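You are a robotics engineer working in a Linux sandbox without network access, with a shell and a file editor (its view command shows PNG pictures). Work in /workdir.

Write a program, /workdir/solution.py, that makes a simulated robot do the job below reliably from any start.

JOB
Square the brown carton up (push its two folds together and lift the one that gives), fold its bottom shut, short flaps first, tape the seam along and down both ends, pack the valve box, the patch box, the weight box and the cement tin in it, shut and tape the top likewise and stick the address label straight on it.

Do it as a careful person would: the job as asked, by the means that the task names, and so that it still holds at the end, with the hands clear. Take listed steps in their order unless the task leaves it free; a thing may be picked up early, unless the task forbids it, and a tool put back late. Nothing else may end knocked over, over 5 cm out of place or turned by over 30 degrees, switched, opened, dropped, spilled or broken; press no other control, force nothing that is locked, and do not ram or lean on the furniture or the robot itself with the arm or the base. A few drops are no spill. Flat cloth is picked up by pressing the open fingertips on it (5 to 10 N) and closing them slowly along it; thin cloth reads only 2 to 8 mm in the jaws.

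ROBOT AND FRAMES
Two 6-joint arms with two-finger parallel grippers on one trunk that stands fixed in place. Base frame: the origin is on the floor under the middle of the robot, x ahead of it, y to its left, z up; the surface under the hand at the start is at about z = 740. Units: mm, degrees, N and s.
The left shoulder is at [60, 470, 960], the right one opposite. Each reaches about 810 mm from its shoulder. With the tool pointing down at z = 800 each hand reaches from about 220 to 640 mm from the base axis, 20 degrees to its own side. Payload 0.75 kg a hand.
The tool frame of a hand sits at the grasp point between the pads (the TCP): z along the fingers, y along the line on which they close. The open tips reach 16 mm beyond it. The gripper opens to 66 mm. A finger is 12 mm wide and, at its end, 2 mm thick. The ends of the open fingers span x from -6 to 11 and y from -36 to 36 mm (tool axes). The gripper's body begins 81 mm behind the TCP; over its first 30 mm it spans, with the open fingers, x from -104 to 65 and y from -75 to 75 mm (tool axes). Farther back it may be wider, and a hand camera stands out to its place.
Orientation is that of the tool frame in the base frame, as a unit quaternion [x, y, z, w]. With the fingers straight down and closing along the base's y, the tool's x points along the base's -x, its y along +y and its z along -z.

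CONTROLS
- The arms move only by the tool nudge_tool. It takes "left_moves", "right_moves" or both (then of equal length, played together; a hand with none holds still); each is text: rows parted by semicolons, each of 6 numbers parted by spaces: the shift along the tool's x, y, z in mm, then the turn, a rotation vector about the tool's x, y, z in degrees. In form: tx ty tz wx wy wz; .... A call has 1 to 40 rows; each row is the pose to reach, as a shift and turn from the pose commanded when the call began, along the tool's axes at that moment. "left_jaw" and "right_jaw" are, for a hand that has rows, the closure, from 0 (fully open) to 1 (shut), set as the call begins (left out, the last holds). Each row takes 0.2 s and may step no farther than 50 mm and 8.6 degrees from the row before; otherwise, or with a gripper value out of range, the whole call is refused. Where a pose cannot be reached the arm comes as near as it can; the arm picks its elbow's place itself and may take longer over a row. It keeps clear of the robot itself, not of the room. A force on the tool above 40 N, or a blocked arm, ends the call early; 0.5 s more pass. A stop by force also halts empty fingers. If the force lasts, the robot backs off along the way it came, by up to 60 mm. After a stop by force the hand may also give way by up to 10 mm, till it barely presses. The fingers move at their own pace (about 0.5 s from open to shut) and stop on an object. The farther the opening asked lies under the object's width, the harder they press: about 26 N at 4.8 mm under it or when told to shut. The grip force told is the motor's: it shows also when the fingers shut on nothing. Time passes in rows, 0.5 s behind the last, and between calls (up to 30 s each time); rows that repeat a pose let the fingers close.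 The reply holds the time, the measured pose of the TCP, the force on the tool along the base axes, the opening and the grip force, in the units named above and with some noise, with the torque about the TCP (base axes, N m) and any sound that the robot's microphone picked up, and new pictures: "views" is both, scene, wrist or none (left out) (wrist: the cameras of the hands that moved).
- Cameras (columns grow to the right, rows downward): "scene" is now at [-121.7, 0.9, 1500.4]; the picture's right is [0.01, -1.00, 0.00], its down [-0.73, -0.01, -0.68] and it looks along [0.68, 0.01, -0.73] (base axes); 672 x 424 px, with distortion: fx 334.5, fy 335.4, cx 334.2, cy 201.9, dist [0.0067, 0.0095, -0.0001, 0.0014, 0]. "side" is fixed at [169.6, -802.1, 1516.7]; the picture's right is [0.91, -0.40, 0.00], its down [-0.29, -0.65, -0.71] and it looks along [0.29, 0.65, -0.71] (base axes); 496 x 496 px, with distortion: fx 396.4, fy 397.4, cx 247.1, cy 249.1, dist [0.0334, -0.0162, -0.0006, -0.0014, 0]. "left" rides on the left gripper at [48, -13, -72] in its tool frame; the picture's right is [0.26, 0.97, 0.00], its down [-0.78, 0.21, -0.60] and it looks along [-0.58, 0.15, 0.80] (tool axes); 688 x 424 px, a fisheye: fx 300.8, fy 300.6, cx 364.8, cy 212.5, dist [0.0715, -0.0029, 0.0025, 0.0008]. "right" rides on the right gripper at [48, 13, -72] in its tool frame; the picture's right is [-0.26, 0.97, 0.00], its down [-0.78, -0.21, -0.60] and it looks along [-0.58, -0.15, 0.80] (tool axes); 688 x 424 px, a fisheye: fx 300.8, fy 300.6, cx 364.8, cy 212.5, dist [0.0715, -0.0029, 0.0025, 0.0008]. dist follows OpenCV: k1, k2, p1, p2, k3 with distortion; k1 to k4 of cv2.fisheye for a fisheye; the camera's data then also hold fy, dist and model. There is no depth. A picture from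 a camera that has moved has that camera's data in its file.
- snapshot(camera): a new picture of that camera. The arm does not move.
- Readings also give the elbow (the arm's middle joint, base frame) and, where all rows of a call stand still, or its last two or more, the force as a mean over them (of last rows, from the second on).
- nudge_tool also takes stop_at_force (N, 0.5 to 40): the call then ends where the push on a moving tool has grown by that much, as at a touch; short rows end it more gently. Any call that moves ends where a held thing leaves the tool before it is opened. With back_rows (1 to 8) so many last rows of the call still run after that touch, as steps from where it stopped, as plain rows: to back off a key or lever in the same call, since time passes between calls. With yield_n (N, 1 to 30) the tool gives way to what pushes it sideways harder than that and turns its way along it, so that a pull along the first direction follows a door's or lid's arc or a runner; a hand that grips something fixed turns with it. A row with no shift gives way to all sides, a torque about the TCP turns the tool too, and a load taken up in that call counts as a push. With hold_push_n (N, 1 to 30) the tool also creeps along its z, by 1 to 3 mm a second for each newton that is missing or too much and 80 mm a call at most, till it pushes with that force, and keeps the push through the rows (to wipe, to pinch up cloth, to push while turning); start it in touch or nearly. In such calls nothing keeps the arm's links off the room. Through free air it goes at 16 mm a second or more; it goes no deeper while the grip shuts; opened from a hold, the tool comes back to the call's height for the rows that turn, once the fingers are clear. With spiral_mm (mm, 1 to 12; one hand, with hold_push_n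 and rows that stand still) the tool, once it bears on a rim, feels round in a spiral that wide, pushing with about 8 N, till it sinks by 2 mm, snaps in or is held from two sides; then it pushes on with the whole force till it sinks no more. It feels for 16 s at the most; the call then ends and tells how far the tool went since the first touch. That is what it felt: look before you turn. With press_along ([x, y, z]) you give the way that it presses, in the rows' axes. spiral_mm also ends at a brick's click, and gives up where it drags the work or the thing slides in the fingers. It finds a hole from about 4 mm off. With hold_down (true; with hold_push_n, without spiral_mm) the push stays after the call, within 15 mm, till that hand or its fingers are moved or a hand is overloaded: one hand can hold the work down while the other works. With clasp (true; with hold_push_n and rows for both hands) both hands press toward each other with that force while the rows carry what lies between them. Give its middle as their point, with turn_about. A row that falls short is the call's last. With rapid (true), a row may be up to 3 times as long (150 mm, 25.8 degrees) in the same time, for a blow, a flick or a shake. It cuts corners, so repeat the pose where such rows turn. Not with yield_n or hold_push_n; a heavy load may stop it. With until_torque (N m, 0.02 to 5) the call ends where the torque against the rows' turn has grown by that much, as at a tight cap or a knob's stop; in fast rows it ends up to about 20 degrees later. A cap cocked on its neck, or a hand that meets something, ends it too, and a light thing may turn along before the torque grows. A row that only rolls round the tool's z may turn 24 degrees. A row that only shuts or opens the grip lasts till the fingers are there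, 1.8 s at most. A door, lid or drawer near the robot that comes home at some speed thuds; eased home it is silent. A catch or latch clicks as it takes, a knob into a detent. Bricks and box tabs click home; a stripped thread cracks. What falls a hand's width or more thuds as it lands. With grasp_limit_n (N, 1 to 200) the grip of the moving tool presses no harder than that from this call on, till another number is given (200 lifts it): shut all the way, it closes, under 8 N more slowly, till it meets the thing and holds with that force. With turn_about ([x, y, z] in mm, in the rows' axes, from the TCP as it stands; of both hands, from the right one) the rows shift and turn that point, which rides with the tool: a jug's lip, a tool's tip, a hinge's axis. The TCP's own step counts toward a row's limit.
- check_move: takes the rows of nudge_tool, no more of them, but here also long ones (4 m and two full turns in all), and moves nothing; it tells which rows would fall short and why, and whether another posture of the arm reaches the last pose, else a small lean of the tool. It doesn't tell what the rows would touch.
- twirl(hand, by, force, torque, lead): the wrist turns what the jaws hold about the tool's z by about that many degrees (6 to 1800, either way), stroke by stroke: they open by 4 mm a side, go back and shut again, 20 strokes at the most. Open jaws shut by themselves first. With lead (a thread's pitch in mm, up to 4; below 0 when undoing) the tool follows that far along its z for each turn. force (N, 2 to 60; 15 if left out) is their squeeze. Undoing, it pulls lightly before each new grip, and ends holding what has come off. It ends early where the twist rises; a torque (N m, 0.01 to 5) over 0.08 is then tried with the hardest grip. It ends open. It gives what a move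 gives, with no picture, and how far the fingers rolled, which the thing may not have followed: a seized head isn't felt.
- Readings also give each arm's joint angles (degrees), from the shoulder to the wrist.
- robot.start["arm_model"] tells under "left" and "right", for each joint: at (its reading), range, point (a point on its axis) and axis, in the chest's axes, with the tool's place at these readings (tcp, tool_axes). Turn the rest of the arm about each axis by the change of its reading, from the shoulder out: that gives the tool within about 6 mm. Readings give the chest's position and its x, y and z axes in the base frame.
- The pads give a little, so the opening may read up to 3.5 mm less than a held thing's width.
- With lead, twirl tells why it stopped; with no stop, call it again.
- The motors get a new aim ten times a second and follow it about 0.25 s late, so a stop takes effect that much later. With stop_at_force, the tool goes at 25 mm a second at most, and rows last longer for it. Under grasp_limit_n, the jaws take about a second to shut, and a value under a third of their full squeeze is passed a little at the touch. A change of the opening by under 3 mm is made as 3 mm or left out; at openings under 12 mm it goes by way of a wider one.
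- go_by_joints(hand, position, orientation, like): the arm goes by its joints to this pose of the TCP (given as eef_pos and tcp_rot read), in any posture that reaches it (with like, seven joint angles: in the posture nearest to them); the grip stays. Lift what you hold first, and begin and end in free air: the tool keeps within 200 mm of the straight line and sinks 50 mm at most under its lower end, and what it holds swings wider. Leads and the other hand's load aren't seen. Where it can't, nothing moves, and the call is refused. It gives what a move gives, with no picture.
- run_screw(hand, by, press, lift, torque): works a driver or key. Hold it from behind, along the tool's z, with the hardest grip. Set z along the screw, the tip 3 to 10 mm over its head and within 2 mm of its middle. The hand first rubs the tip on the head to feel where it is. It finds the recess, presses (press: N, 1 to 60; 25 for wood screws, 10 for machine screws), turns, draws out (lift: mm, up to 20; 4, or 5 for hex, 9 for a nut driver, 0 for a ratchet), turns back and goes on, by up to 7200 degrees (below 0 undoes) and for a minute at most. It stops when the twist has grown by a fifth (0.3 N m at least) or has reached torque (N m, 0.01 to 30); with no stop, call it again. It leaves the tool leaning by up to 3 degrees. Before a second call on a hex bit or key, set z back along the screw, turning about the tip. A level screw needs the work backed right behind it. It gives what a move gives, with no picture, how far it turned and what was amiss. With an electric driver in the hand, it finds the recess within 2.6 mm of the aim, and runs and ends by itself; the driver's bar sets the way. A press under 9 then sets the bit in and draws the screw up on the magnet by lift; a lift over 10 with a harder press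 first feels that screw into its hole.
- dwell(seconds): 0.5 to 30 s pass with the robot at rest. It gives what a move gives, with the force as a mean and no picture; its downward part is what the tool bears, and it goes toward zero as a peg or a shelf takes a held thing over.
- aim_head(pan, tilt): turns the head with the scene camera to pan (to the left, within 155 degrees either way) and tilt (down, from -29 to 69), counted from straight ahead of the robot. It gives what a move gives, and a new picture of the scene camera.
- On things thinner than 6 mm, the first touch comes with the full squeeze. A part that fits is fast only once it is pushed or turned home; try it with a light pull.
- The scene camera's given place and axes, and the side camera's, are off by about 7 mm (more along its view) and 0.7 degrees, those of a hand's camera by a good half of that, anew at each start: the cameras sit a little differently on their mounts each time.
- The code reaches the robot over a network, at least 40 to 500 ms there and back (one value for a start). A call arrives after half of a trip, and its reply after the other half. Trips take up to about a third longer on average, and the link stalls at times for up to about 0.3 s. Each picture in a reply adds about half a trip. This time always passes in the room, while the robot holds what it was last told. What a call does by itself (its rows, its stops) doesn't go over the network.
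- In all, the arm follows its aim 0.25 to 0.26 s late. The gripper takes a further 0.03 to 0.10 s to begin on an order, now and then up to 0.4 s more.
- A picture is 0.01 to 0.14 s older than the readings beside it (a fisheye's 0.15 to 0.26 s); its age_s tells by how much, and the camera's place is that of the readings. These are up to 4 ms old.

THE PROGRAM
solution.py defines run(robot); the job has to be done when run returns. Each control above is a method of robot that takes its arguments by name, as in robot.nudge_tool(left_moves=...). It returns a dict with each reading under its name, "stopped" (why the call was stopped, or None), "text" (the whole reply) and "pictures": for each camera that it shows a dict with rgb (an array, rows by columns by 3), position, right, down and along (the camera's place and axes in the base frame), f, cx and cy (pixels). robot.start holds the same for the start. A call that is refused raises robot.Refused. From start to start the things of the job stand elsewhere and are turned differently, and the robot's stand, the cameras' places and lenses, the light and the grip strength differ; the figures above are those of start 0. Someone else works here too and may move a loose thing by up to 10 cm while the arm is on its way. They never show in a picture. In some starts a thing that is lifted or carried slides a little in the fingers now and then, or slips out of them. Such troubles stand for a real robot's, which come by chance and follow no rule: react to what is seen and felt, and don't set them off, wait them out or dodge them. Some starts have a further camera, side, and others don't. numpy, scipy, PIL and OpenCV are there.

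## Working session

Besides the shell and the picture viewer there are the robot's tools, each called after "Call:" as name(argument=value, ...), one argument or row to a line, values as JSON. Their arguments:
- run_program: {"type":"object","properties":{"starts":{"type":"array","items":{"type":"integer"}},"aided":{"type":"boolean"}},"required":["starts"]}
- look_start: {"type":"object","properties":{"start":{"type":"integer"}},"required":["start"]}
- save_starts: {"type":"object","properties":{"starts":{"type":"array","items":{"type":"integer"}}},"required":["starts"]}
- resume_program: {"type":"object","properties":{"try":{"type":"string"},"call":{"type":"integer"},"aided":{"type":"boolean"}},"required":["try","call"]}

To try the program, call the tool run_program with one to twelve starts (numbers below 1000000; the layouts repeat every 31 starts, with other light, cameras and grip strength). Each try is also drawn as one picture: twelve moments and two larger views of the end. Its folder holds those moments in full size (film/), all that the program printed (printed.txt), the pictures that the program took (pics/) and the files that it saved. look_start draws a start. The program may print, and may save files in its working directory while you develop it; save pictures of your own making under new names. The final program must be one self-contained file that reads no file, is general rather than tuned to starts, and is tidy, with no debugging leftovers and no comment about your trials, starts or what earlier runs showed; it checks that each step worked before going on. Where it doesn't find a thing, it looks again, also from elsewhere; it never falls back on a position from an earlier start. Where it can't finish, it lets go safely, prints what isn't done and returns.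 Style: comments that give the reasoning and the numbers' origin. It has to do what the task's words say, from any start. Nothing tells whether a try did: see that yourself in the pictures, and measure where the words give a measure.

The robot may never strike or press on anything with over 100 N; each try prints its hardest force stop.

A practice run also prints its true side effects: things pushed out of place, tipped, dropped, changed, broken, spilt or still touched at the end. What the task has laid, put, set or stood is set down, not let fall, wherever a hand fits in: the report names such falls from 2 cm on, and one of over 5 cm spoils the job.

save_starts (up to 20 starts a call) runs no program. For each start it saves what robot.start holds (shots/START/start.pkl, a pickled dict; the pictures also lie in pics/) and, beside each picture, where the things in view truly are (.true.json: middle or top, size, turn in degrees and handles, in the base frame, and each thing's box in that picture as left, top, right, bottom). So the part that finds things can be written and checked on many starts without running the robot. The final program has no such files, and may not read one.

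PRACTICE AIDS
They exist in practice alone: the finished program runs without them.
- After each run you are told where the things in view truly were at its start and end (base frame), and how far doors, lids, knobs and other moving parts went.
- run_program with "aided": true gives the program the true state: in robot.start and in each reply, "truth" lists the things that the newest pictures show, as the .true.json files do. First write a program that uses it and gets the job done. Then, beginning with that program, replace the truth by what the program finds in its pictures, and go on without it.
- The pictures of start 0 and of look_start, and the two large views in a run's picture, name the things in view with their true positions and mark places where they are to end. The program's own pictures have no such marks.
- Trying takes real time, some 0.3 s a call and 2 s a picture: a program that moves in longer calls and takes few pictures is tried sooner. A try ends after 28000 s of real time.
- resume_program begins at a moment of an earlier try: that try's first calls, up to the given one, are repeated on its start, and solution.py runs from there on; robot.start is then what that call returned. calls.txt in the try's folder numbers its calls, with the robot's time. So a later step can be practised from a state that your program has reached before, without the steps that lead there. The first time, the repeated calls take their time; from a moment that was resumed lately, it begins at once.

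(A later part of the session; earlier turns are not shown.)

```bash
cd /workdir && cat src/e_room.py
```

```text
# ---------------------------------------------------------------- what is where, and keeping clear of it

# The hand as balls (x, y, z, radius in the tool's frame), from the sizes given and from pictures of it.
# A finger thickens from 2 mm at its end to 42 mm; its balls are (x, how far outside the pad, z, radius).
FINGER = [(x, out, z, r) for out, z, r in ((0, 13, 3), (3.5, 2, 4.5), (6.5, -12, 7)) for x in (-3, 8)] + [(2, 10, -32, 12), (0, 14, -58, 18)]
BODY = [(50, 0, -98, 16), (-45, 0, -112, 22), (-83, 0, -113, 22), (0, 0, -135, 38), (0, 0, -190, 40)]
# The gun with its roll, in its own frame.
GUN_BALLS = np.array([(0, 0, 0, 27), (-40, 22, 0, 30), (-105, 59, 0, 58), (-150, 10, 0, 30), (-230, 33, 0, 22), (-280, 33, 0, 22)], float)


def placed(t, balls):
    return np.column_stack([at(t, balls[:, :3]), balls[:, 3]])


def hand_balls(hand, poses, opening=OPEN):
    own = [(x, s * (opening / 2 + out), z, r) for s in (1, -1) for x, out, z, r in FINGER] + BODY + [(50, 13 * MIRROR[hand], -76, 16)]
    # The fingers' carriages stand out beyond their rail as they open.
    own += [(x, s * max(41, 27 + opening / 2), -96, 16) for x in (-10, 10) for s in (-1, -0.5, 0, 0.5, 1)]
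    return np.vstack([placed(t, np.array(own, float)) for t in poses])


def arm_balls(arm, q):
    elbow, wrist, tool = links(arm.hand, q)
    forearm = [(*(elbow + s * (wrist - elbow)), 42) for s in np.linspace(0, 0.85, 6)] + [(*wrist_motor(arm.hand, q), 32)]
    return np.vstack([forearm, hand_balls(arm.hand, [tool], arm.jaw)] + ([] if arm.load is None else [placed(tool, arm.load)]))


def points_as_balls(points, radius=0.0):
    return np.column_stack([points, np.full(len(points), radius)])


class Solid:
    """An upright box in a frame, from corner low to corner high, with its upright edges rounded by round_by."""

    def __init__(self, frame, low, high, round_by=0.0):
        self.into = inv(frame @ pose(np.add(low, high) / 2))
        self.half = np.subtract(high, low) / 2 - (round_by, round_by, 0)
        self.round_by = round_by

    def clearance(self, balls):
        d = np.abs(at(self.into, balls[:, :3])) - self.half
        flat = np.hypot(*np.maximum(d[:, :2], 0).T) + np.minimum(d[:, :2].max(1), 0) - self.round_by
        away = np.hypot(np.maximum(flat, 0), np.maximum(d[:, 2], 0)) + np.minimum(np.maximum(flat, d[:, 2]), 0)
        return float(np.min(away - balls[:, 3], initial=999))


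def good_solid(good):
    a, b, h = good.size
    return Solid(good.frame, (-a / 2, -b / 2, 0), (a / 2, b / 2, h), a / 2 * good.round)


def carton_solid(top, above):
    return Solid(top, (-95, -130, TABLE - top[2, 3]), (95, 130, above))


def gun_solids(frame):
    return [Solid(frame, (-159, 5, -29), (-51, 113, 29), 54), Solid(frame, (-295, 20, -29), (-160, 46, 18)),
            Solid(frame, (-180, -12, -29), (12, 32, 26))]


def feeder_solids(label):
    """The feeder with the label's free end, and the nook under that end, which only a slanting finger gets into."""
    return {"feeder": [Solid(label, (-34, -60, -75), (86, 60, 2)), Solid(label, (-58, -39, -10), (0, 39, 2))],
            "nook": [Solid(label, (-58, -39, -75), (0, 39, 2))]}


STAND = Solid(np.eye(4), (-400, -900, 0), (STAND_EDGE, 900, STAND_TOP))


class Room:
    """solids holds a list of Solid under each name."""

    def __init__(self):
        self.front = self.left = None
        self.solids = {"stand": [STAND]}

    def clearance(self, balls, skip=(), only=None):
        names = [name for name in only or self.solids if name in self.solids and name not in skip]
        return min((solid.clearance(balls) for name in names for solid in self.solids[name]), default=999.0)

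    def map_bench(self, view, known):
        """Finds the bench's front and left edges, and whatever else stands on it. known: point clouds to leave out."""
        xs, ys = np.arange(190, 670, 5.0), np.arange(-950, 750, 5.0)
        pixels = view.pixel(grid(xs, ys, [TABLE])).reshape(len(xs), len(ys), 2)
        wood = colour_mask(view, "wood").astype(np.uint8)
        for points in known:
            cv2.fillConvexPoly(wood, cv2.convexHull(view.pixel(points).round().astype(np.int32)), 1)
        bare = (view.read(pixels, wood) > 0) & view.holds(pixels)
        bare = cv2.morphologyEx(bare.astype(np.uint8), cv2.MORPH_OPEN, disc(5)) > 0
        # The top's front face is wood too, and seems to add a little.
        self.front = np.median(xs[bare[:, np.abs(ys + 200) < 300].argmax(0)]) + 5
        self.left = np.median(ys[::-1][bare[xs > self.front + 20, ::-1].argmax(1)])
        # The picture board and the stock cartons stand at the bench's back; nothing of the job lies as far.
        self.solids["back"] = [Solid(np.eye(4), (self.front + 422, -1200, 0), (1200, 900, 1150))]
        taken = ~bare & ((xs > self.front + 20) & (xs < self.front + 380))[:, None] & (ys < self.left - 15) & (ys > self.left - 1280)
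        taken = cv2.morphologyEx(cv2.morphologyEx(taken.astype(np.uint8), cv2.MORPH_OPEN, disc(5)), cv2.MORPH_CLOSE, disc(9))
        self.solids["spares"] = []
        for contour in cv2.findContours(taken, cv2.RETR_EXTERNAL, cv2.CHAIN_APPROX_NONE)[0]:
            if cv2.contourArea(contour) > 80:
                points = np.column_stack([xs[contour[:, 0, 1]], ys[contour[:, 0, 0]], np.full(len(contour), TABLE)])
                middle, radius = cv2.minEnclosingCircle(np.float32(points[:, :2]))
                # A patch includes the bench that the thing hides; a spare roll of tape is taken at its real size.
                x, miss = fit_outline(view, view.pixel(points), lambda x: ring(*x, 54, (TABLE, TABLE + 48)), [middle], 99)
                if miss < 9:
                    middle, radius = x, 57
                self.solids["spares"].append(Solid(level(*middle, 0), (-radius, -radius, 0), (radius, radius, 50), radius))


def aside(q, bend):
    """The wrist 1300 mm up and near the shoulder: there the hand clears the open carton however it is turned."""
    return np.r_[10, -15, 95, q[3], math.copysign(bend, q[4]), q[5]]


def detours(hand, q):
    """Postures to pass through on the way to or from q: lifted, drawn in, and aside with the wrist bent either way."""
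    lifted = [ik(hand, shifted(fk(hand, q), (-back, 0, up)), q) for back, up in ((0, 70), (0, 160), (60, 160), (100, 260))]
    drawn_in = [np.r_[q[0], shoulder, 95, aside(q, bend)[3:]] for shoulder in (-15, -35) for bend in (q[4], 90)]
    # With something in the hand, the controller bends the wrist over only where the forearm is rolled by quarter turns.
    over = aside(q, 25)
    over[3] = np.clip(90 * round(q[3] / 90), -160, 160)
    found = lifted + drawn_in + [q - vec(0, 20, 0, 0, 0, 0), aside(q, q[4]), aside(q, 25), over]
    found = [p for p in found if p is not None and p[4] * q[4] > 0 and slack_of_joints(hand, p) > 0 and p[2] >= min(BENT, q[2])]
    return found + [over * (1, 1, 1, 1, -1, 1)]


class Mover(Bot):
    """The robot in its room: it finds ways that touch nothing."""

    def __init__(self, robot):
        super().__init__(robot)
        self.room = Room()

    def room_for(self, hand, q):
        """How near the arm comes to each thing, the other arm and the bench included."""
        balls = arm_balls(self.arm[hand], q)
        other = self.arm[R if hand == L else L]
        others = arm_balls(other, other.q)
        apart = np.linalg.norm(balls[:, None, :3] - others[:, :3], axis=2) - balls[:, 3:] - others[:, 3]
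        things = [self.room.clearance(balls, only=[name]) for name in self.room.solids]
        return vec(*things, apart.min(), np.min(balls[:, 2] - balls[:, 3]) - TABLE)

    def over_stand(self, hand, tool):
        """Whether the hand clears the stand at that pose, also by the controller's own reckoning and margin."""
        arm = self.arm[hand]
        q = ik(hand, tool, arm.q)
        return q is not None and all(self.room.clearance(hand_balls(hand, [t], arm.width), only=("stand",)) > margin
                                     for t, margin in ((tool, 10), (fk(hand, q - ZERO[hand] - softness(hand, q)[0]), 36)))

    def route(self, hand, start, goal):
        """The shortest chain of postures that leaves 25 mm of room, or else as much as can be had. A thing that is
        close at one of its ends may be nearly as close near that end."""
        stops = [start, goal] + detours(hand, start) + detours(hand, goal)
        far = np.abs(np.array(stops)[:, None] - stops).max(2)
        at_ends = [self.room_for(hand, q) - 3 for q in (start, goal)]

        @functools.cache
        def room(i, j):
            a, b = stops[i], stops[j]
            # The controller picks the way on which the wrist bends over; it is only sure where no other joint moves.
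            if a[4] * b[4] < 0 and np.delete(a - b, 4).any():
                return -999
            leg = np.linspace(a, b, 2 + int(far[i, j] // 4))
            rooms = np.array([self.room_for(hand, q) for q in leg])
            excused = np.minimum(*(at_ends[k] + 0.2 * np.abs(leg - stops[k]).max(1, keepdims=True) for k in (0, 1)))
            return rooms[rooms < excused].min(initial=999)

        for wanted in (25, 12, 5, np.min(at_ends)):
            if wanted < 5: log("tight route", hand, round(wanted))  # dev
            queue, reached = [(0, 0, [0])], set()
            while queue:
                _, length, way = heapq.heappop(queue)
                last = way[-1]
                if last not in reached and (last == 0 or room(way[-2], last) >= wanted):
                    if last == 1:
                        return [stops[k] for k in way]
                    reached.add(last)
                    for k in set(range(len(stops))) - reached:
                        heapq.heappush(queue, (length + far[last, k] + far[k, 1], length + far[last, k] + 10, way + [k]))
        raise Trouble(f"no free way for the {hand} arm")

    def go(self, hand, goal):
        """To the joint angles goal."""
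        arm = self.arm[hand]
        if arm.adrift:
            self.jump(hand, arm.q)
        route = self.route(hand, arm.aimed_joints(), goal)
        poses = []
        for a, b in zip(route, route[1:]):
            if a[4] * b[4] > 0:
                poses += joint_line(hand, a, b)
            else:
                self.send({hand: poses})
                self.jump(hand, b)
                poses = []
        self.send({hand: poses})

    def travel(self, hand, path, bend=None):
        """To the first of the poses, in a posture that carries through all of them."""
        now = self.arm[hand].q
        options = [(slack, q) for slack, q in ways(hand, path, bend) if slack > -2]
        if not options:
            raise Trouble(f"the {hand} arm can't reach {path[0][:3, 3].round()}")
        self.go(hand, max(options, key=lambda o: min(o[0], 10) - 0.01 * np.abs(o[1] - now).sum())[1])

    def clear_off(self, *hands):
        """High up and out of the head camera's view of the bench."""
        for hand in hands:
            self.go(hand, aside(self.arm[hand].aimed_joints(), 45))

    def back_off(self, hand):
        """Out of touch after trouble, as far as the arm reaches. A level hand may be round a flap, and first draws
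        back; any other goes straight up, as it would drag the carton otherwise."""
        arm = self.arm[hand]
        if arm.load is None and arm.jaw == 0:
            self.grip({hand: min(OPEN, arm.width + 20)})
        for way in [-35 * arm.aim[:3, 2]] * bool(arm.aim[2, 2] > -0.5) + [max(0, 1060 - arm.aim[2, 3]) * Z]:
            poses = between(arm.aim, shifted(arm.aim, way), 12)
            while poses and (ease(hand, poses, arm.q[4]) < -1 or ik(hand, poses[-1], arm.q)[2] < min(BENT, arm.q[2])
                             or self.room.clearance(hand_balls(hand, poses[-1:]), only=("stand",)) < 0):
                poses.pop()
            if poses:
                self.send({hand: poses})

    def look_from(self, hand, eyes, spot):
        """The hand's picture of a spot, from the first of the eyes that there are reach and room for, or None."""
        def margin(tool):
            return min(ease(hand, [tool]), self.room.clearance(hand_balls(hand, [tool])) - 10)

        for eye in eyes:
            tool = max((eye_at(hand, eye, spot, (cos(roll), sin(roll), 0)) for roll in range(0, 360, 30)), key=margin)
            if margin(tool) > 5:
                self.travel(hand, [tool])
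                self.grip({hand: OPEN}, 3)
                return self.see(hand)
        return None

    def views(self, hand, spots):
        """The head's picture; then, for as long as more are asked for, the hand's from over each spot (x, y)."""
        self.clear_off(hand)
        yield self.see()
        for spot in (vec(*spot, TABLE) for spot in spots):
            home = unit((SHOULDER[hand] - spot) * (1, 1, 0))
            view = self.look_from(hand, [spot + 340 * Z + off * home for off in (20, 70, 120, 170, 220)], spot)
            if view is not None:
                yield view
```

```bash
cd /workdir && sed -n 1,180p src/g_job.py
```

```text
# ---------------------------------------------------------------- the job

FIXED = ("stand", "back", "spares", "feeder", "nook", "gun")
# Angles of the four upper flaps: standing, shut, and as they spring back while they are folded one after the other.
UPRIGHT, SHUT = (0, 0, 0, 0), (90, 90, 90, 90)
HALF_FOLDED = ((65, 65, 0, 0), (75, 75, 40, 0), (75, 75, 40, 40))
# Where the roller presses on the end walls: the tape goes about 55 mm down, as on the picture board.
TAPE_HEIGHTS = (-9, -28, -44)
# Where the hands' cameras search for what the head's doesn't find.
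LEFT_SPOTS = grid((330, 470, 600), (150, -100))
RIGHT_SPOTS = grid((440, 300, 580), (-680, -420))


def on_bench(point):
    return 200 < point[0] < 690 and -620 < point[1] < 700


class Job:
    def __init__(self, robot):
        self.bot = Mover(robot)
        self.goods, self.carried = {}, None
        self.gun = self.gun_home = self.hold = self.label = self.twist = self.flat = self.top = None
        self.squaring_spot = self.taping_spot = self.packing_spot = self.sweep = None
        self.again, self.opened, self.shut, self.skew = 0, False, False, 0.0

    @property
    def room(self):
        return self.bot.room

    def steps(self):
        def shutting(side):
            return [(f"fold the {side}'s short flaps", self.fold_short), (f"fold the {side}'s long flaps", self.fold_long),
                    (f"tape the {side}", self.lay_tape), (f"put the gun back and check the {side}'s tape", self.finish_taping)]

        return ([("calibrate", self.bot.survey), ("find the things", self.look_round), ("make room", self.make_room),
                 ("square the carton up", self.square_up), ("stand it up", self.stand_up)]
                + shutting("bottom") + [("turn the carton over", self.turn_over)]
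                + [(f"pack the {name}", functools.partial(self.pack, name)) for name in SIZES]
                + [("slide the carton back", self.slide_back)] + shutting("top")
                + [("stick the label on", self.stick_label), ("check the label", self.check_label)])

    def attempt(self, step, count=6):
        """Each step begins from how things are, so after trouble it can be done again."""
        for k in range(count):
            self.again = k
            try:
                if self.again:
                    self.recover()
                return step()
            except Trouble as trouble:
                print("again:", trouble, [(f.name, f.lineno) for f in traceback.extract_tb(trouble.__traceback__)][1:4])  # dev
                if k == count - 1:
                    raise
                print(f"Trying again, as {trouble}.")

    def recover(self):
        """Takes the hands out of touch, and sets a carried good down again or finds where it fell."""
        holding = self.holding_shut()
        if holding:
            # A stop takes the push off both hands, and the flaps would lift this one.
            self.bot.move({L: holding_seam(self.top, -30)}, mm=8)
        self.bot.back_off(R)
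        if not holding:
            self.bot.back_off(L)
        if self.carried and self.bot.arm[L].load is not None:
            self.set_down(self.carried[0])
        self.carried = None
        for name in [name for name in self.goods if name not in self.room.solids]:
            self.see_good(name)

    def let_go(self):
        """Leaves everything lying and the hands clear, as far as that can still be done."""
        for step in (self.recover, self.put_gun_back, lambda: self.bot.back_off(L), lambda: self.bot.clear_off(L, R)):
                step()

    # ------------------------------------------------------------ looking

    def note_good(self, good):
        self.goods[good.name] = good
        self.room.solids[good.name] = [good_solid(good)]
        t = Spy.T.get(good.name)  # dev
        log(good.name, good.size, good.frame[:2, 3], round(yaw_of(good.frame)), t and ("err", good.frame[:2, 3] - t["centre"][:2], round(wrap(yaw_of(good.frame) - t["yaw"], 180)), t["tilt"]))  # dev

    def see_good(self, name):
        """Finds a good on the bench, or else in the open carton, and then strikes it off."""
        packing = self.top is not None and self.top[2, 3] < TABLE + ON_BOTTOM + 1 and self.top[2, 2] > 0.9
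        for view in self.bot.views(L, [self.top[:2, 3], *LEFT_SPOTS] if packing else LEFT_SPOTS):
            # Farther to the right lies the gun, whose handle would pass for the patch box.
            for miss, good in find_good(view, name, lambda p: on_bench(p) and p[1] > -380):
                if packing and np.all(np.abs(at(inv(self.top), good.frame[:3, 3])[:2]) < (HALF_SHORT, HALF_LONG)):
                    log(name, "in carton", good.size, at(inv(self.top), good.frame[:3, 3]), "%.1f" % miss)  # dev
                    del self.goods[name]
                    return self.room.solids.pop(name, None)
                if miss < 4.5:
                    return self.note_good(good)
        raise Trouble(f"the {name} isn't seen")

    def note_gun(self, frame):
        self.gun = frame
        self.room.solids["gun"] = gun_solids(frame)
        log("gun", frame[:3, 3], round(yaw_of(frame)), frame[2, 2])  # dev

    def see_flat(self, view, guess, reach, turn):
        x, support = locate(view, flat_model, [guess], reach, turn, (8, 8, 3))
        log("flat", x, "%.2f" % support, carton_words())  # dev
        if support < 0.4:
            raise Trouble("the flat carton isn't seen")
        self.flat = level(*x)
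        self.room.solids["carton"] = [Solid(self.flat, (-FLAT_HALF, -FLAT_LONG, 0), (FLAT_HALF, 0, 14))]

    def look_round(self):
        bot = self.bot
        log(bot.errors)  # dev
        if self.again:
            bot.call("aim_head", pan=-8 + 6 * (-1) ** self.again, tilt=46 + 3 * self.again)
        bot.clear_off(L, R)
        view = bot.see()
        self.see_flat(view, (450, -20, 0), (140, 180), 36)
        self.see_label()
        for name in SIZES:
            self.see_good(name)
        if not self.see_gun():
            raise Trouble("the tape gun isn't seen")
        self.room.map_bench(view, [at(good.frame, good.corners) for good in self.goods.values()]
                            + [at(self.flat, block((-FLAT_HALF - 8, FLAT_HALF + 8), (-FLAT_LONG - 8, 8), (0, 12))),
                               at(self.label, block((-58, 90), (-62, 62), (-75, 0))),
                               at(self.gun, np.vstack([ring(-105, 59, 56, (-29, 29)), HANDLE, block((-180, 12), (-12, 32), (-29, 26))]))])

    # ------------------------------------------------------------ planning

    def margin(self, paths, names=FIXED):
        """How well the hands can follow their poses: mm of room, or twice the degrees of joint slack if that is less."""
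        return min(min(self.room.clearance(hand_balls(hand, chain(path, 40, 20)), only=names), 2 * ease(hand, path))
                   for hand, path in paths.items())

    def squaring_margin(self, flat, names=FIXED):
        margin = self.room.clearance(flat_balls(flat), only=names)
        margin = margin if margin < 0 else min(margin, self.margin(squaring_paths(flat), names))
        lying = lying_frame((*lying_spot(flat)[:2, 3], yaw_of(flat), 0))
        return margin if margin < 0 else min(margin, self.margin({R: standing_path(lying, self.taping_spot)}, names))

    def next_drag(self, flat, names=FIXED):
        """(point, shift, frames) of the drag that brings the flat carton nearest to its spot and touches least."""
        goal, options = flat_balls(self.squaring_spot)[:, :3], []
        for spot in grid((0, -90, 90), (-40, -110, -185, -240, -330), [0]):
            point = at(flat, spot)
            way = at(self.squaring_spot, spot) - point
            for aside_by in (0, 20, -20) if point[0] > self.room.front + 20 else ():
                shift = way * min(1, 70 / (norm(way) + 1)) + aside_by * Y
                frames = dragged(flat, point, shift)
                balls = [flat_balls(frame) for frame in frames[1:]]
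                if norm(shift) > 8:
                    squeeze = max(0, 10 - self.room.clearance(np.vstack(balls), only=names))
                    options.append((np.linalg.norm(balls[-1][:, :3] - goal, axis=1).mean() + 2 * squeeze, point, shift, frames))
        for _, point, shift, frames in sorted(options, key=lambda o: o[0]):
            if self.margin({R: [on_flat(point, 60), on_flat(point, 0), on_flat(point + shift, 0)]}) > 6:
                return point, shift, frames
        raise Trouble("the flat carton is out of reach")

    def plan(self):
        """Chooses where the carton is squared up, and notes all the room that the work will take."""
        front = self.room.front
        self.taping_spot = level(max(378, front + 95), -182, 40, TABLE + ON_FLAPS)
        self.packing_spot = level(max(345, front + 80), -55, 18, TABLE + ON_BOTTOM)
        spots = grid(np.arange(max(365, front + 70), 450, 15), np.arange(-96, 110, 12), (0, 10, -10))
        best = 0
        for spot in sorted(spots, key=lambda s: norm((s - (385, -60, 5)) * (1, 0.6, 3))):
            margin = self.squaring_margin(level(*spot))
            if margin > best:
                best, self.squaring_spot = margin, level(*spot)
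            if best > 14:
                break
        if best < 4:
            raise Trouble("no room to square the carton up")
        frames = [self.flat]
        for _ in range(6):
            if gap(frames[-1], self.squaring_spot)[0] > 10 or gap(frames[-1], self.squaring_spot)[1] > 3:
```

```bash
cd /workdir && cat src/c_robot.py
```

```text
# ---------------------------------------------------------------- self-calibration
# The wrists' readings are off by degrees and the cameras sit a little askew. Both stay so for the whole job,
# so they are found once: the rays to a feature that two pictures share have to meet.

# Hand poses for it (x, y off the middle, z, lean ahead, lean inward, roll), varied so that every joint turns.
# The bench lies to the right, so the middle is at y = -60.
SURVEY = ((330, 330, 960, 0.0, 0.0, -60), (450, 340, 930, 0.6, 0.1, 0), (460, 200, 1000, 0.5, 0.9, 60),
          (300, 170, 930, 0.1, 0.7, -50), (380, 150, 1010, 0.0, 0.3, 40), (500, 280, 980, 0.9, 0.4, -40),
          (300, 360, 900, 0.3, 0.7, 70), (400, 260, 900, -0.1, 0.0, 10))
# Most features lie on the picture board. The head's pan and tilt bring it into each part of its picture, which tells
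# a shift of the camera from a turn. The last pair is kept for the work.
HEAD_SURVEY = ((26, 30), (-42, 30), (-8, 16), (-8, 52))
# Unknowns, with the spreads that the robot's description gives: joints and camera mount of each arm, head camera.
ARM_SPREAD = [0.7] * 3 + [4.0] * 3 + [4.0] * 3 + [0.3] * 3
SPREAD = np.array(ARM_SPREAD + ARM_SPREAD + [6.0] * 3 + [0.6] * 3)
FIRST = {L: 0, R: 12, "scene": 24}


def survey_pose(hand, k):
    x, y, z, ahead, inward, roll = SURVEY[k]
    m = MIRROR[hand]
    return pose((x, -m * y - 60, z), axes(vec(ahead, m * inward, -1), Y) @ rot(Z, m * roll))


def true_camera(errors, name, given, q):
    e = errors[FIRST[name]:]
    if name == "scene":
        return given @ pose(e[:3], rotv(e[3:6]))
    return fk(name, q + e[:6]) @ inv(fk(name, q)) @ given @ pose(e[6:9], rotv(e[9:12]))


def shared_features(views):
    """For features seen in two pictures: the pictures' numbers and the rays in the cameras' axes."""
    sift = cv2.SIFT_create(1500, contrastThreshold=0.02)
    found = []
    for view in views:
        points, words = sift.detectAndCompute(cv2.cvtColor(view.rgb, cv2.COLOR_RGB2GRAY), None)
        found.append((view.ray([p.pt for p in points]) @ view.pose[:3, :3], words))
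    shared = []
    for i, j in itertools.combinations(range(len(views)), 2):
        pairs = [a for a, b in cv2.BFMatcher().knnMatch(found[i][1], found[j][1], k=2) if a.distance < 0.75 * b.distance]
        a, b = found[i][0][[p.queryIdx for p in pairs]], found[j][0][[p.trainIdx for p in pairs]]
        # A feature that stays put in the picture is on the hand itself.
        keep = (a[:, 2] > 0.3) & (b[:, 2] > 0.3) & (np.linalg.norm(a - b, axis=1) > 0.01)
        a, b = a[keep], b[keep]
        if len(a) >= 15:
            agree = cv2.findEssentialMat(a[:, :2] / a[:, 2:], b[:, :2] / b[:, 2:], np.eye(3), cv2.RANSAC, 0.999, 0.004)[1]
            keep = [] if agree is None else np.flatnonzero(agree.ravel())
            if len(keep) >= 12:
                shared += [(i, j, a[k], b[k]) for k in keep[::1 + len(keep) // 80]]
    if len(shared) < 500:
        raise Trouble("too few features to calibrate by")
    return [np.array(column) for column in zip(*shared)]


def calibrate(shots):
    """shots: (camera, view as given, joint readings). Returns the errors and the median miss in pixels."""
    first, second, rays_a, rays_b = shared_features([view for _, view, _ in shots])

    def misses(errors):
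        c = np.array([true_camera(errors, name, view.pose, q) for name, view, q in shots])
        a = np.einsum("nij,nj->ni", c[first, :3, :3], rays_a)
        b = np.einsum("nij,nj->ni", c[second, :3, :3], rays_b)
        base = c[second, :3, 3] - c[first, :3, 3]
        na, nb = np.cross(base, a), np.cross(base, b)
        return 300 * np.sum(na * b, 1) / np.sqrt(np.sum(na * na + nb * nb, 1))

    errors = np.zeros(len(SPREAD))
    # False matches count for less and less.
    for scale, bound in ((8.0, np.arcsinh), (4.0, np.tanh), (1.0, np.tanh)):
        errors = least_squares(lambda e: np.r_[scale * bound(misses(e) / scale), 0.7 * e / SPREAD], errors, max_nfev=20).x
    return errors, float(np.median(np.abs(misses(errors))))


# ---------------------------------------------------------------- the robot

OPEN = 66.0
TIP = 16.0      # the fingertips reach this far beyond the TCP
# The hand cameras' nominal places; only used to aim them.
CAMERA = {hand: pose((48, 13 * m, -72), axes((-0.58, -0.15 * m, 0.80), vec(-0.78, -0.21 * m, -0.60))) for hand, m in MIRROR.items()}


def tips(point, along, mount):
    """The tool pose with its fingertips at point, its fingers along a direction and its wide mount toward another."""
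    r = axes(along, x=-np.asarray(mount, float))
    return pose(np.asarray(point, float) - TIP * r[:, 2], r)


def eye_at(hand, eye, target, down):
    """The tool pose whose camera is at eye and has target 17 degrees above its axis, well clear of the fingers."""
    return pose(eye, axes(np.subtract(target, eye), np.asarray(down, float)) @ rot(X, -17)) @ inv(CAMERA[hand])


def softness(hand, q):
    """Per joint: how far it sags, and by how much friction holds it back (degrees, fitted to readings of free moves)."""
    elbow, wrist, tool = links(hand, q)
    shoulder, out = SHOULDER[hand], rot(Z, MIRROR[hand] * q[0])[:, 0]
    masses = (elbow + wrist) / 2 + wrist + 110 * tool[:3, 2]
    on_shoulder = ((shoulder + elbow) / 2 + masses - 3 * shoulder) @ out / 1000
    on_elbow = (masses - 2 * elbow) @ out / 1000
    return vec(0, 1.55 * on_shoulder, 0.7 * on_elbow, 0, 0, 0), vec(0.2, 0.62 + 0.5 * abs(on_shoulder), 0.46, 0.3, 0.3, 0.3)


class Arm:
    """aim is the true pose that is wanted; told is what the controller got, with sag, friction and errors allowed for."""

    def __init__(self, hand):
        self.hand = hand
        self.side, self.bias = np.zeros(6), np.zeros(6)
        self.jaw, self.load, self.load_width, self.adrift = OPEN, None, 0.0, True
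        self.q = self.pose = self.read = self.aim = self.told = self.force = self.width = None

    def take(self, reply):
        h = self.hand
        self.read = pose(reply[h + "_eef_pos"], Rotation.from_quat(reply[h + "_tcp_rot"]).as_matrix())
        self.q = np.delete(np.array(reply[h + "_joint angles"], float), 2) + ZERO[h]
        self.pose = fk(h, self.q)
        self.force, self.width = np.array(reply[h + "_ft_force"], float), reply[h + "_grip_width"]

    def carry(self, balls):
        """Notes that the jaws hold something. balls: its shape in the tool's frame."""
        self.load, self.load_width = balls, self.width

    def lag(self, way):
        """By how many mm the hand trails its aim in that direction; the arm gives 0.4 to 2 mm for each newton."""
        return (self.aim - self.pose)[:3, 3] @ unit(way)

    def bears(self, way, give):
        """Whether the hand trails by that give, or reads 30 N in a touch: at 40 the controller would stop."""
        return self.lag(way) > (give if norm(self.force) < 30 else 2)

    def halt(self):
        """The controller's aim is now near where the hand has got to; only a joint move makes it known exactly again."""
        self.aim, self.told, self.bias, self.adrift = self.pose.copy(), self.read.copy(), np.zeros(6), True

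    def aimed_joints(self):
        q = ik(self.hand, self.aim, self.q)
        return self.q if q is None else q

    def order(self, q, before):
        """The joint readings to ask for, so that the arm gets from before to q."""
        self.side = np.clip(self.side + (q - before) / 0.15, -1, 1)
        self.bias = self.bias * np.exp(-np.abs(q - before).max() / 40)
        sag, friction = softness(self.hand, q)
        return q - ZERO[self.hand] - sag + self.side * friction + self.bias


class Bot:
    def __init__(self, robot):
        self.robot = robot
        self.arm = {hand: Arm(hand) for hand in (L, R)}
        self.errors = np.zeros(len(SPREAD))
        self.casts = {}
        self.reply, self.heard = None, []
        self.take(robot.start)
        for arm in self.arm.values():
            arm.halt()

    def take(self, reply):
        self.reply = reply
        self.heard += re.findall(r"\w+", " ".join(re.findall(r"heard:(.*)", reply.get("text", ""))))
        for arm in self.arm.values():
            if arm.hand + "_eef_pos" in reply:
                arm.take(reply)
            # After any stop the controller holds both arms where they are.
            if reply.get("stopped"):
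                arm.halt()

    def call(self, control, **arguments):
        try:
            self.take(getattr(self.robot, control)(**arguments))
        except self.robot.Refused as refusal:
            raise Trouble(f"{control} was refused: {refusal}") from None
        stopped = str(self.reply.get("stopped") or "")
        for hand, arm in self.arm.items():
            if arm.load is not None and (arm.width < arm.load_width - 12 or f"{hand} hand): the held thing left" in stopped):
                arm.load = None
                raise Trouble(f"the {hand} hand has lost what it held")
        if stopped:
            raise Trouble(f"a move was {stopped}")
        # A row that falls short shifts the controller's aim, and may end the call for both arms.
        # By a few mm, that does no harm till the next joint move.
        for hand, words in re.findall(r"(left|right) hand out of reach(.*)", self.reply.get("text", "")) * (control == "nudge_tool"):
            arm, short = self.arm[hand], max(map(float, re.findall(r"([\d.]+) (?:mm|degrees)", words)), default=99)
            arm.adrift = True
            if short > 6 or np.any(gap(arm.aim, arm.pose) > vec(25, 8)):
                for moved in (name for name in self.arm if name + "_moves" in arguments):
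                    self.arm[moved].halt()
                raise Trouble(f"the {hand} arm fell short")

    def jump(self, hand, q):
        """Goes by the joints: the only way to bend the wrist the other way."""
        arm = self.arm[hand]
        if q[4] * arm.q[4] < 0: log("flip", hand, q, arm.load is not None)  # dev
        order = arm.order(q, arm.q)
        told = fk(hand, order)
        self.call("go_by_joints", hand=hand, position=told[:3, 3].tolist(), like=np.insert(order, 2, 0).tolist(),
                  orientation=Rotation.from_matrix(told[:3, :3]).as_quat().tolist())
        arm.aim, arm.told, arm.adrift = fk(hand, q), told, False

    def send(self, paths, jaws=None, rest=0, **options):
        """Plays the hands' poses together, one a row, and then rests for some rows. jaws: openings in mm."""
        count = max(map(len, paths.values())) + rest
        paths = {hand: (list(path) + [path[-1]] * count)[:count] for hand, path in paths.items()}
        orders = {}
        for hand, path in paths.items():
            arm = self.arm[hand]
            first = arm.aimed_joints()
            joints = follow(hand, path, first)
            if joints is None:
                raise Trouble(f"the {hand} arm can't reach {path[-1][:3, 3].round()}")
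            orders[hand] = [arm.told] + [fk(hand, arm.order(q, before)) for before, q in zip([first] + joints, joints)]
        for hand, opening in (jaws or {}).items():
            self.arm[hand].jaw = opening
            options[hand + "_jaw"] = float(np.clip(1 - opening / OPEN, 0, 1))
        rows = []
        for k in range(count):
            parts = max(len(between(order[k], order[k + 1], 49, 8.4)) for order in orders.values())
            rows += [(k, {hand: blend(order[k], order[k + 1], (i + 1) / parts) for hand, order in orders.items()}) for i in range(parts)]
        for begin in range(0, len(rows), 40):
            batch = rows[begin:begin + 40]
            for hand in paths:
                arm = self.arm[hand]
                steps = [inv(arm.told) @ row[hand] for _, row in batch]
                options[hand + "_moves"] = ";".join(" ".join(f"{v:.3f}" for v in (*t[:3, 3], *logr(t[:3, :3]))) for t in steps)
                arm.told, arm.aim = batch[-1][1][hand], paths[hand][batch[-1][0]]
            self.call("nudge_tool", **options)

    def move(self, goals, mm=30, deg=6, **options):
        """Straight lines to a pose, or through a list of them; the hands pass their corners together."""
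        goals = {hand: [self.arm[hand].aim] + (goal if isinstance(goal, list) else [goal]) for hand, goal in goals.items()}
        paths = {hand: [] for hand in goals}
        for k in range(1, max(map(len, goals.values()))):
            legs = {hand: (goal[min(k, len(goal)) - 1], goal[min(k, len(goal) - 1)]) for hand, goal in goals.items()}
            count = max(len(between(a, b, mm, deg)) for a, b in legs.values())
            for hand, (a, b) in legs.items():
                paths[hand] += [blend(a, b, (i + 1) / count) for i in range(count)]
        self.send(paths, **options)

    def shift(self, shifts, **options):
        self.move({hand: shifted(self.arm[hand].aim, d) for hand, d in shifts.items()}, **options)

    def settle(self, *hands):
        """Makes up for what friction has left. Only for hands in free air: in touch it would press."""
        for hand in hands:
            arm = self.arm[hand]
            if gap(arm.aim, arm.pose)[0] > 8: log("settle", hand, gap(arm.aim, arm.pose)[0])  # dev
            if gap(arm.aim, arm.pose)[0] > 22:
                raise Trouble(f"the {hand} hand has met something")
            miss = arm.aimed_joints() - arm.q
            off = np.abs(miss) > 0.12
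            arm.bias = arm.bias + miss * (off & (miss * arm.side > 0))
            arm.side = np.where(off, np.sign(miss), arm.side)
        self.send({hand: [self.arm[hand].aim] for hand in hands}, rest=1)

    def press(self, steps, gives, most=12):
        """Moves hands on step by step till each bears with its give."""
        for _ in range(most):
            steps = {hand: step for hand, step in steps.items() if not self.arm[hand].bears(step, gives[hand])}
            if not steps:
                return
            self.shift(steps, mm=3)
        raise Trouble("a hand meets nothing where it should")

    def grip(self, jaws, rows=4, **options):
        self.send({hand: [self.arm[hand].aim] * rows for hand in jaws}, jaws, **options)

    def raw_view(self, camera):
        self.call("snapshot", camera=camera)
        return View(self.reply["pictures"][camera])

    def see(self, camera="scene"):
        view = self.raw_view(camera)
        view.pose = true_camera(self.errors, camera, view.pose, self.arm[camera].q - ZERO[camera] if camera in self.arm else None)
        view.tone = view.tone - self.casts[camera]
        return view

    def survey(self):
        for hand, arm in self.arm.items():
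            self.jump(hand, arm.q)
        shots = []
        for k in range(len(SURVEY)):
            self.send({hand: joint_line(hand, arm.aimed_joints(), ik(hand, survey_pose(hand, k), arm.q))
                       for hand, arm in self.arm.items()}, rest=2)
            shots += [(hand, self.raw_view(hand), arm.q) for hand, arm in self.arm.items()]
            for pan, tilt in HEAD_SURVEY * (k == 1):
                self.call("aim_head", pan=pan, tilt=tilt)
                shots.append(("scene", self.raw_view("scene"), None))
        pickle.dump([(n, {k: x for k, x in vars(v).items() if k != "tone"}, q) for n, v, q in shots], open("shots.pkl", "wb"))  # dev
        self.errors, miss = calibrate(shots)
        if miss > 1.0:
            raise Trouble("the cameras' pictures don't agree")
        for hand, arm in self.arm.items():
            zero, aimed = self.errors[FIRST[hand]:][:6], arm.aimed_joints()
            ZERO[hand], arm.q, arm.aim = zero, arm.q + zero, fk(hand, aimed + zero)
            arm.pose = fk(hand, arm.q)
        for name, view, q in shots:
            view.pose = true_camera(self.errors, name, view.pose, q)
        self.casts = {camera: colour_cast([view for name, view, _ in shots if name == camera]) for camera in FIRST}


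def joint_line(hand, a, b):
    """The tool's poses while the joints go evenly from a to b, a row apart."""
    fine = [fk(hand, a + (b - a) * k / 12) for k in range(13)]
    count = max(1, math.ceil(12 * max(max(d / 42, r / 7.5) for d, r in map(gap, fine, fine[1:]))), math.ceil(np.abs(b - a).max() / 12))
    return [fk(hand, a + (b - a) * (k + 1) / count) for k in range(count)]
```

```bash
cd /workdir && cat src/f_moves.py
```

```text
# ---------------------------------------------------------------- the hands' poses for each step
# flat is the frame on the bench under the flat carton's left fold; top is that of the opened carton (see tube).

def flat_balls(flat):
    return points_as_balls(dots(flat_model((*flat[:2, 3], yaw_of(flat)))[0][:4], [12, 18, 12, 18])[0] - 4 * Z, 6)


def carton_balls(top, depth, above):
    """The carton's walls, from depth under the frame to above over it."""
    rim = [(x, y) for x in np.linspace(-84, 84, 7) for y in np.linspace(-119, 119, 9) if abs(x) == 84 or abs(y) == 119]
    return placed(top, np.array([(x, y, z, 6) for x, y in rim for z in np.linspace(6 - depth, above - 6, 8)]))


def on_flat(point, height):
    """The right hand's shut fingertips on the flat carton; steep, so that the pads are on the card."""
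    return tips((*point[:2], TABLE + 13 + height), lean(12, Y), Y)


def dragged(flat, point, shift):
    """The flat carton's frames as a fingertip drags it: it swings in behind the finger like a trailer.

    Its friction acts as if spread 135 mm round a point 185 mm from the left fold (from drags at nine points)."""
    frames, count = [flat], math.ceil(norm(shift) / 15)
    for k in range(count):
        lever = point + shift * k / count - at(frames[-1], (0, -185, 0))
        turn = math.degrees(np.cross(lever, shift / count)[2] / (135 ** 2 + lever @ lever))
        frames.append(pose(point + shift * (k + 1) / count, rot(Z, turn)) @ pose(-point - shift * k / count) @ frames[-1])
    return frames


def at_left_fold(flat, out, height, slant=22):
    return flat @ tips((0, out, height), lean(slant, -Y), -Y)


def at_right_fold(flat, out, height):
    return flat @ tips((0, -FLAT_LONG - out, height), lean(25, Y), Y)


def raising(flat, angle):
    """The right fingers carry the raised fold round its wall's lower hinge.

    Only a push toward the other fold opens the carton without tipping it, so the fingers come upright and take the
    fold on their sides. They aim some way into it, as the arm gives 1 mm for each newton."""
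    along = lean(np.interp(angle, (15, 40, 60), (25, 0, -8)), Y)
    fold = vec(0, -241 - 170 * cos(angle) + np.interp(angle, (15, 40, 90), (19, 9, 3)), 5 + 170 * sin(angle))
    return flat @ tips(fold + np.interp(angle, (40, 80), (2, 14)) * along, along, Y)


def shearing(base, angle, out=0, back=False):
    """One hand's tips low on one wall, the other's high on the other: the pair bends the lying carton over.
    base is the frame under the middle of the wall that it lies on."""
    left, right = (150, 85) if back else (90, 155)
    return {L: base @ tips((0, 120 + out - left * cos(angle), 2 + left * sin(angle)), lean(72, -Y), -Y),
            R: base @ tips((0, -120 - out - right * cos(angle), 2 + right * sin(angle)), lean(65 if back else 10, Y), Y)}


def lying_spot(flat):
    """The carton is let slide to the right as it is bent over, so that the left hand needs no more room."""
    return flat @ pose(-170 * Y)


def squaring_paths(flat):
    bent = [shearing(flat @ pose(-120 * Y), 90), shearing(lying_spot(flat), 135), shearing(lying_spot(flat), 85, 30)]
    return {L: [at_left_fold(flat, 10, 70), at_left_fold(flat, 10, 6), at_left_fold(flat, 2, 9, 50)] + [b[L] for b in bent],
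            R: [at_right_fold(flat, 14, 70), at_right_fold(flat, 14, 7)] + [raising(flat, a) for a in (20, 40, 60, 90)] + [b[R] for b in bent]}


def on_long_flap(side, angle, radius, along, off=0.0):
    return vec(side * (HALF_SHORT - radius * sin(angle) + off * cos(angle)), along, radius * cos(angle) + off * sin(angle))


def pushing_short(top, hand, angle, off=3.5):
    """Both open fingertips on the outside of the short flap at that hand's end, 60 mm from its hinge."""
    side = -MIRROR[hand]
    point = (0, side * (HALF_LONG - 60 * sin(angle) + off * cos(angle)), 60 * cos(angle) + off * sin(angle) - SHORT_DROP)
    return top @ tips(point, lean(35, -side * Y), side * Y)


def wedging(top, height):
    """The right hand's open fingers between the short flaps' edges. The lean lifts its mount over the far long flap."""
    return top @ tips((5, 0, height), lean(10, X), X)


def pinching(top, angle, depth=22):
    """The left hand takes the far long flap by its left edge, so that a roll of the wrist folds it."""
    return top @ tips(on_long_flap(1, angle, 66, 120 - depth), -Y, vec(-sin(angle), 0, cos(angle)))


def straddling(top, angle, along, off=-1.0):
    """The right hand's open fingers lie across the seam: one tip folds the near long flap, the other ends on the far one."""
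    return top @ tips(on_long_flap(-1, angle, HALF_SHORT - OPEN / 2, along, off) + OPEN / 2 * X, lean(10, Y), -Y)


def holding_seam(top, height):
    """The left hand's open fingers, one on each long flap; it leans far over to leave the gun room."""
    return top @ tips((0, 20, height), lean(50, -Y), -Z)


def holding_aside(top, height):
    """The left hand's shut fingers on the far long flap, near its hinge and clear of the gun's way."""
    return top @ tips((66, 68, height), lean(60, vec(-1, -1.2, 0)), Z)


def on_handle(slant, twist=0, along=-192, height=-5, roll=0):
    """The right hand on the gun's handle, in the gun's frame. A pinch can't keep the gun from tipping; so the hand
    slants toward the nose, and the handle's tail comes to rest against the palm. Overloaded, it rolls round the fingers."""
    return pose((along, 33, height), rot(Z, twist) @ axes(lean(slant, X), -Y) @ rot(Z, -roll))


def rolling(top, along, height, pitch, bank=0.0, swing=8.0):
    """The gun's frame with its roller over the seam. At pitch 0 its nose points to the carton's -y, at 90 down; the
    bank lifts the hand. At the carton's ends the handle swings a little toward the robot, or the arm would not reach."""
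    return top @ pose((0, along, height), rot(Z, swing * cos(pitch)) @ axes(-X, x=-Y * cos(pitch) - Z * sin(pitch)) @ rot(X, -bank))


def gun_path(gun):
    """Look, approach, grip and lift. The jaws may come a little askew, to keep the wrist's roll off its end."""
    def path(twist):
        tool = gun @ on_handle(12, twist)
        return [shifted(tool, gun[:3, :3] @ (60, 10, 150)), backed(tool, 60), tool, shifted(tool, 170 * Z)]
    return max(map(path, (0, 4, -4, 8, -8, 12, -12)), key=lambda poses: min(8, ease(R, poses, 1)))


def laying_down(gun, hold):
    """The gun hangs nose down, so its nose comes on the bench first, and the hand then sinks round that point.
    The pads turn about a point some mm behind the TCP. However deep the grip, the fingertips stay off the bench."""
    tool, nose = gun_path(gun)[2], vec(8, 0, -27)
    flat = tool @ inv(on_handle(12))
    return [pose(at(flat @ pose(nose, rot(Y, s * (hold[0] - 12))), (hold[2], 33, max(hold[3] + 4 * (1 - s), -9)) - nose), tool[:3, :3])
            for s in np.linspace(1, 0, 7)]


def on_fallen_gun(gun, along, slant, facing):
    """facing: whether the tool's y is the gun's (1) or against it (-1)."""
    return pose(at(gun, (along, 33, 0)) - 5 * Z, axes(lean(slant, gun[:3, 0]), facing * gun[:3, 1]))


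def pulling(gun, home, slant, facing):
    """Slides a fallen gun some way toward its place."""
    tool, way = on_fallen_gun(gun, -184, slant, facing), at(home, GUN_CENTRE) - at(gun, GUN_CENTRE)
    return [backed(tool, 110), tool, shifted(tool, min(100, norm(way)) * unit(way))]


def fetching(gun, home, along, slant, facing, extra_turn):
    """A fallen gun is taken by its handle's tail, so that it swings down to hang. It can then be turned about the
    plumb line and be laid down with the right side up: the hand slants, which leaves the nose ahead, and sinks round it.
    extra_turn: 0, or 360 to turn the other way round."""
    tool, reach = on_fallen_gun(gun, along, slant, facing), 10 - along
    nose = at(home, (10, 33, 0))
    arc = [pose(nose + reach * (Z * sin(a) - home[:3, 0] * cos(a)) - (5 + 17 * sin(a)) * Z, axes(lean(tilt, home[:3, 0]), facing * home[:3, 1]))
           for a, tilt in zip((76, 65, 50, 35, 20, 10, 0), (35, 35, 30, 25, 20, 15, 10))]
    up, over = shifted(tool, (reach + 40) * Z), shifted(arc[0], 60 * Z)
    turn = wrap(yaw_of(home) + 90 - math.degrees(math.atan2(gun[1, 1], gun[0, 1])), 360)
    turn -= math.copysign(extra_turn, turn)
    swing = [pose(blend(up, over, s)[:3, 3], rot(Z, s * turn) @ up[:3, :3]) for s in np.linspace(0, 1, 9)]
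    return [backed(tool, 110), tool] + swing + [over] + arc


def shoving(axis, out):
    """Both hands against the end walls; low down, they come more from above so as to stay over the robot's stand."""
    low = np.interp(axis[2, 3] - TABLE, (80, 160), (1, 0))
    return {L: axis @ tips((HALF_LONG + 3 + out) * Y, lean(78 - 21 * low, -Y), X),
            R: axis @ tips(-(HALF_LONG + 3 + out) * Y, lean(78 - 12 * low, Y), Z)}


def sliding(start, goal):
    """The tips can't hold the full carton sideways: it only goes within some 15 degrees of its seam, which the arms
    can turn from 8 to 40 degrees. A way across that takes two legs; they meet toward the cleared middle of the bench."""
    way, sides = (goal - start)[:3, 3], np.array([rot(Z, heading) @ Y for heading in (-7, 55)])
    shares = np.linalg.solve(sides[:, :2].T, way[:2])
    route = [start]
    for leg in [way] if shares.prod() >= 0 else sorted(shares[:, None] * sides, key=lambda leg: abs(start[1, 3] + leg[1] + 120)):
        here, heading = route[-1][:3, 3], np.clip(wrap(math.degrees(math.atan2(-leg[0], leg[1])), 180), 8, 40)
        route += [level(*spot[:2], heading, here[2]) for spot in (here, here + leg)]
    return route + [goal]


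def askew_for_reach(axis):
    """The least turn of the axis with which the right hand can come down beside the far end, and the left hand
    stays clear of the robot's stand."""
    for turn in range(0, -21, -2):
        tools = shoving(axis @ pose(r=rot(Z, turn)), 18)
        if ease(R, [shifted(tools[R], 70 * Z), tools[R]]) > 2.5 and STAND.clearance(hand_balls(L, [tools[L]], 0)) > 10:
            break
    return pose(r=rot(Z, turn))


def truing(axis, twist, askew, out):
    """The left hand's two tips lie across an end wall and twist it; the right hand holds against them."""
    end = (HALF_LONG + 3 + out) * Y
    return {L: axis @ pose(end, rot(Z, twist)) @ tips((0, 0, 0), lean(78, -Y), Z),
            R: axis @ pose(-end) @ askew @ tips((0, 0, 0), lean(78, Y), Z)}


def turning(axis, roll, out):
    """Both hands roll with the carton, as in a lathe; the left's mount swings over the top, clear of bench and stand.
    Fingertips that slant by more than some 12 degrees are slippery, so both come nearly square.
    The right hand tips over its two as it rolls, so that it comes a little from above both before and after."""
    return {L: axis @ tips((HALF_LONG + 3 + out) * Y, lean(80, -Y), rot(Y, roll - 145) @ X),
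            R: axis @ pose(r=rot(Y, roll)) @ tips(-(HALF_LONG + 3 + out) * Y, lean(90 - 8 * cos(roll), Y), Z)}


def at_level(top, height):
    return level(*top[:2, 3], yaw_of(top), TABLE + height)


def turning_steps(top, first=180):
    """The axis lies 75 mm from the carton's bottom, which keeps the turning hand off the bench before and after."""
    steps = [(115 if first == 180 else 88, first)] + [(190, roll) for roll in range(first, -1, -15)] + [(88, 0), (73, 0)]
    return [(at_level(top, height), roll) for height, roll in steps]


def standing_path(lying, standing):
    """The right hand takes the upper long flap's edge and tips the carton up over its far lower edge, then turns it.
    At first it points a little down, to stay over the robot's own stand."""
    yaw, path = math.degrees(math.atan2(-lying[0, 1], lying[1, 1])), []
    for share in np.linspace(0, 1, 21):
        angle, way = 90 * min(1, share / 0.75), max(0, share - 0.4) / 0.6
        turn = rot(Z, yaw + way * (yaw_of(standing) - yaw)) @ rot(Y, angle - 90)
        place = (1 - way) * at(lying, -51 * Z) + way * standing[:3, 3] + 51 * turn[:, 2]
        top = pose((*place[:2], TABLE + (HALF_SHORT + 2) * cos(angle) + ON_FLAPS * sin(angle)), turn)
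        path.append(top @ tips((HALF_SHORT, 0, FLAP - 24), lean(max(0, 10 - angle), -X), Y))
    # The way out leans toward the shoulder, as the arm is nearly stretched.
    return [backed(path[0], 55)] + path + [top @ tips((HALF_SHORT, 0, FLAP + 22), lean(14, X), Y)]


def grasps(good, cramped):
    """(slant, tool pose in the good's frame): across its width, the pads' middle over its middle, the mount up.
    In a cramped place the hand may also stop short of the middle, and come as flat as the bench lets it."""
    height = max(good.size[2] - 24, 11)
    shorts = (0, 7 if good.round else good.size[0] / 2 - 15) if cramped else (0,)
    for yaw, slant, short in itertools.product(range(0, 360, 30 if good.round else 180), (12, 24, 0, 36) + (50,) * cramped, shorts):
        way = vec(cos(yaw), sin(yaw), 0)
        yield slant, tips(height * Z + (11 * sin(slant) - short) * way, lean(slant, way), way)


def taking(tool):
    """Look, approach, grip and lift. From straight behind the grasp the good would be at the picture's edge."""
    return [tool @ pose((22, 0, -105)), backed(tool, 45), tool, shifted(tool, 80 * Z)]


# Each good's place on the carton's floor (across, along) and the hand's slant there. They stand side by side, as
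# the short flaps dip into the carton when they are folded. The slants keep the hand's body between the flaps.
SLOTS = {VALVE: (33, -58, 30), PATCH: (-33, 35, 5), WEIGHT: (33, 35, 5), TIN: (-33, -56, 30)}


def packing_path(top, good, grasp):
    """From over the flaps at the left end, till the good's lowest edge is on the floor, which is two cards thick."""
    across, along, slant = SLOTS[good.name]
    turn = top[:3, :3] @ rot(Y, -math.copysign(19, across)) @ axes(lean(slant, -Y), x=Y)
    corners = at(inv(grasp), good.corners) @ turn.T
    tool = pose((*(at(top, (across, along, 0)) - corners.mean(0))[:2], TABLE + 7 - corners[:, 2].min()), turn)
    over = pose(at(top, (0, 25, tool[2, 3] + 210 - top[2, 3])), top[:3, :3] @ axes(lean(max(slant, 20), -Y), x=Y))
    return [over, shifted(tool, 80 * Z), tool]


def good_balls(good):
    a, b, h = good.size
    if good.round:
        return points_as_balls(ring(0, 0, 15, (10, h - 10), 8), 10)
    return points_as_balls(grid(np.linspace(8 - a / 2, a / 2 - 8, 5), np.linspace(8 - b / 2, b / 2 - 8, 3), (8, h - 8)), 9)


def on_label(slant, twist, across=0.0):
    """The left hand on the label's free end, 15 mm in, with that end bent up by slant. In the label's frame."""
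    way = vec(cos(twist), sin(twist), 0)
    return pose((15 - LABEL_HALF[0], across, 0), rot(Y, slant)) @ tips((0, 0, 0), way, np.cross(Z, way))


def peeling(label, slant, twist):
    """Look, approach, pinch and peel."""
    tool = label @ on_label(slant, twist)
    return [shifted(backed(tool, 50), 60 * Z), backed(tool, 30), tool] + [shifted(tool, label[:3, :3] @ d) for d in ((5, 0, 45), (10, 0, 130))]


def label_place(top):
    """As on the picture board: in the middle of one flap, lengthwise."""
    return top @ level(42, 0, -90, 2)


def sticking(top, twist, across=0.0):
    """The label hangs 12 degrees steeper than the fingers. Its far edge is set down first, and the hand sinks round it.
    With less than 30 degrees of slant the lower finger's root would meet the carton before its tip."""
    tool, free = on_label(30, twist, across), 2 * LABEL_HALF[0] - 15
    path = [label_place(top) @ shifted(tool, free * vec(1.04 - cos(angle), 0, sin(angle))) for angle in (42, 34, 24, 14, 4)]
    return [shifted(path[0], 25 * Z)] + path


def dabbing(top, along, height):
    """The right hand's fingertips on the label."""
    return label_place(top) @ tips((along, 0, height), lean(25, -X), -X)
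```

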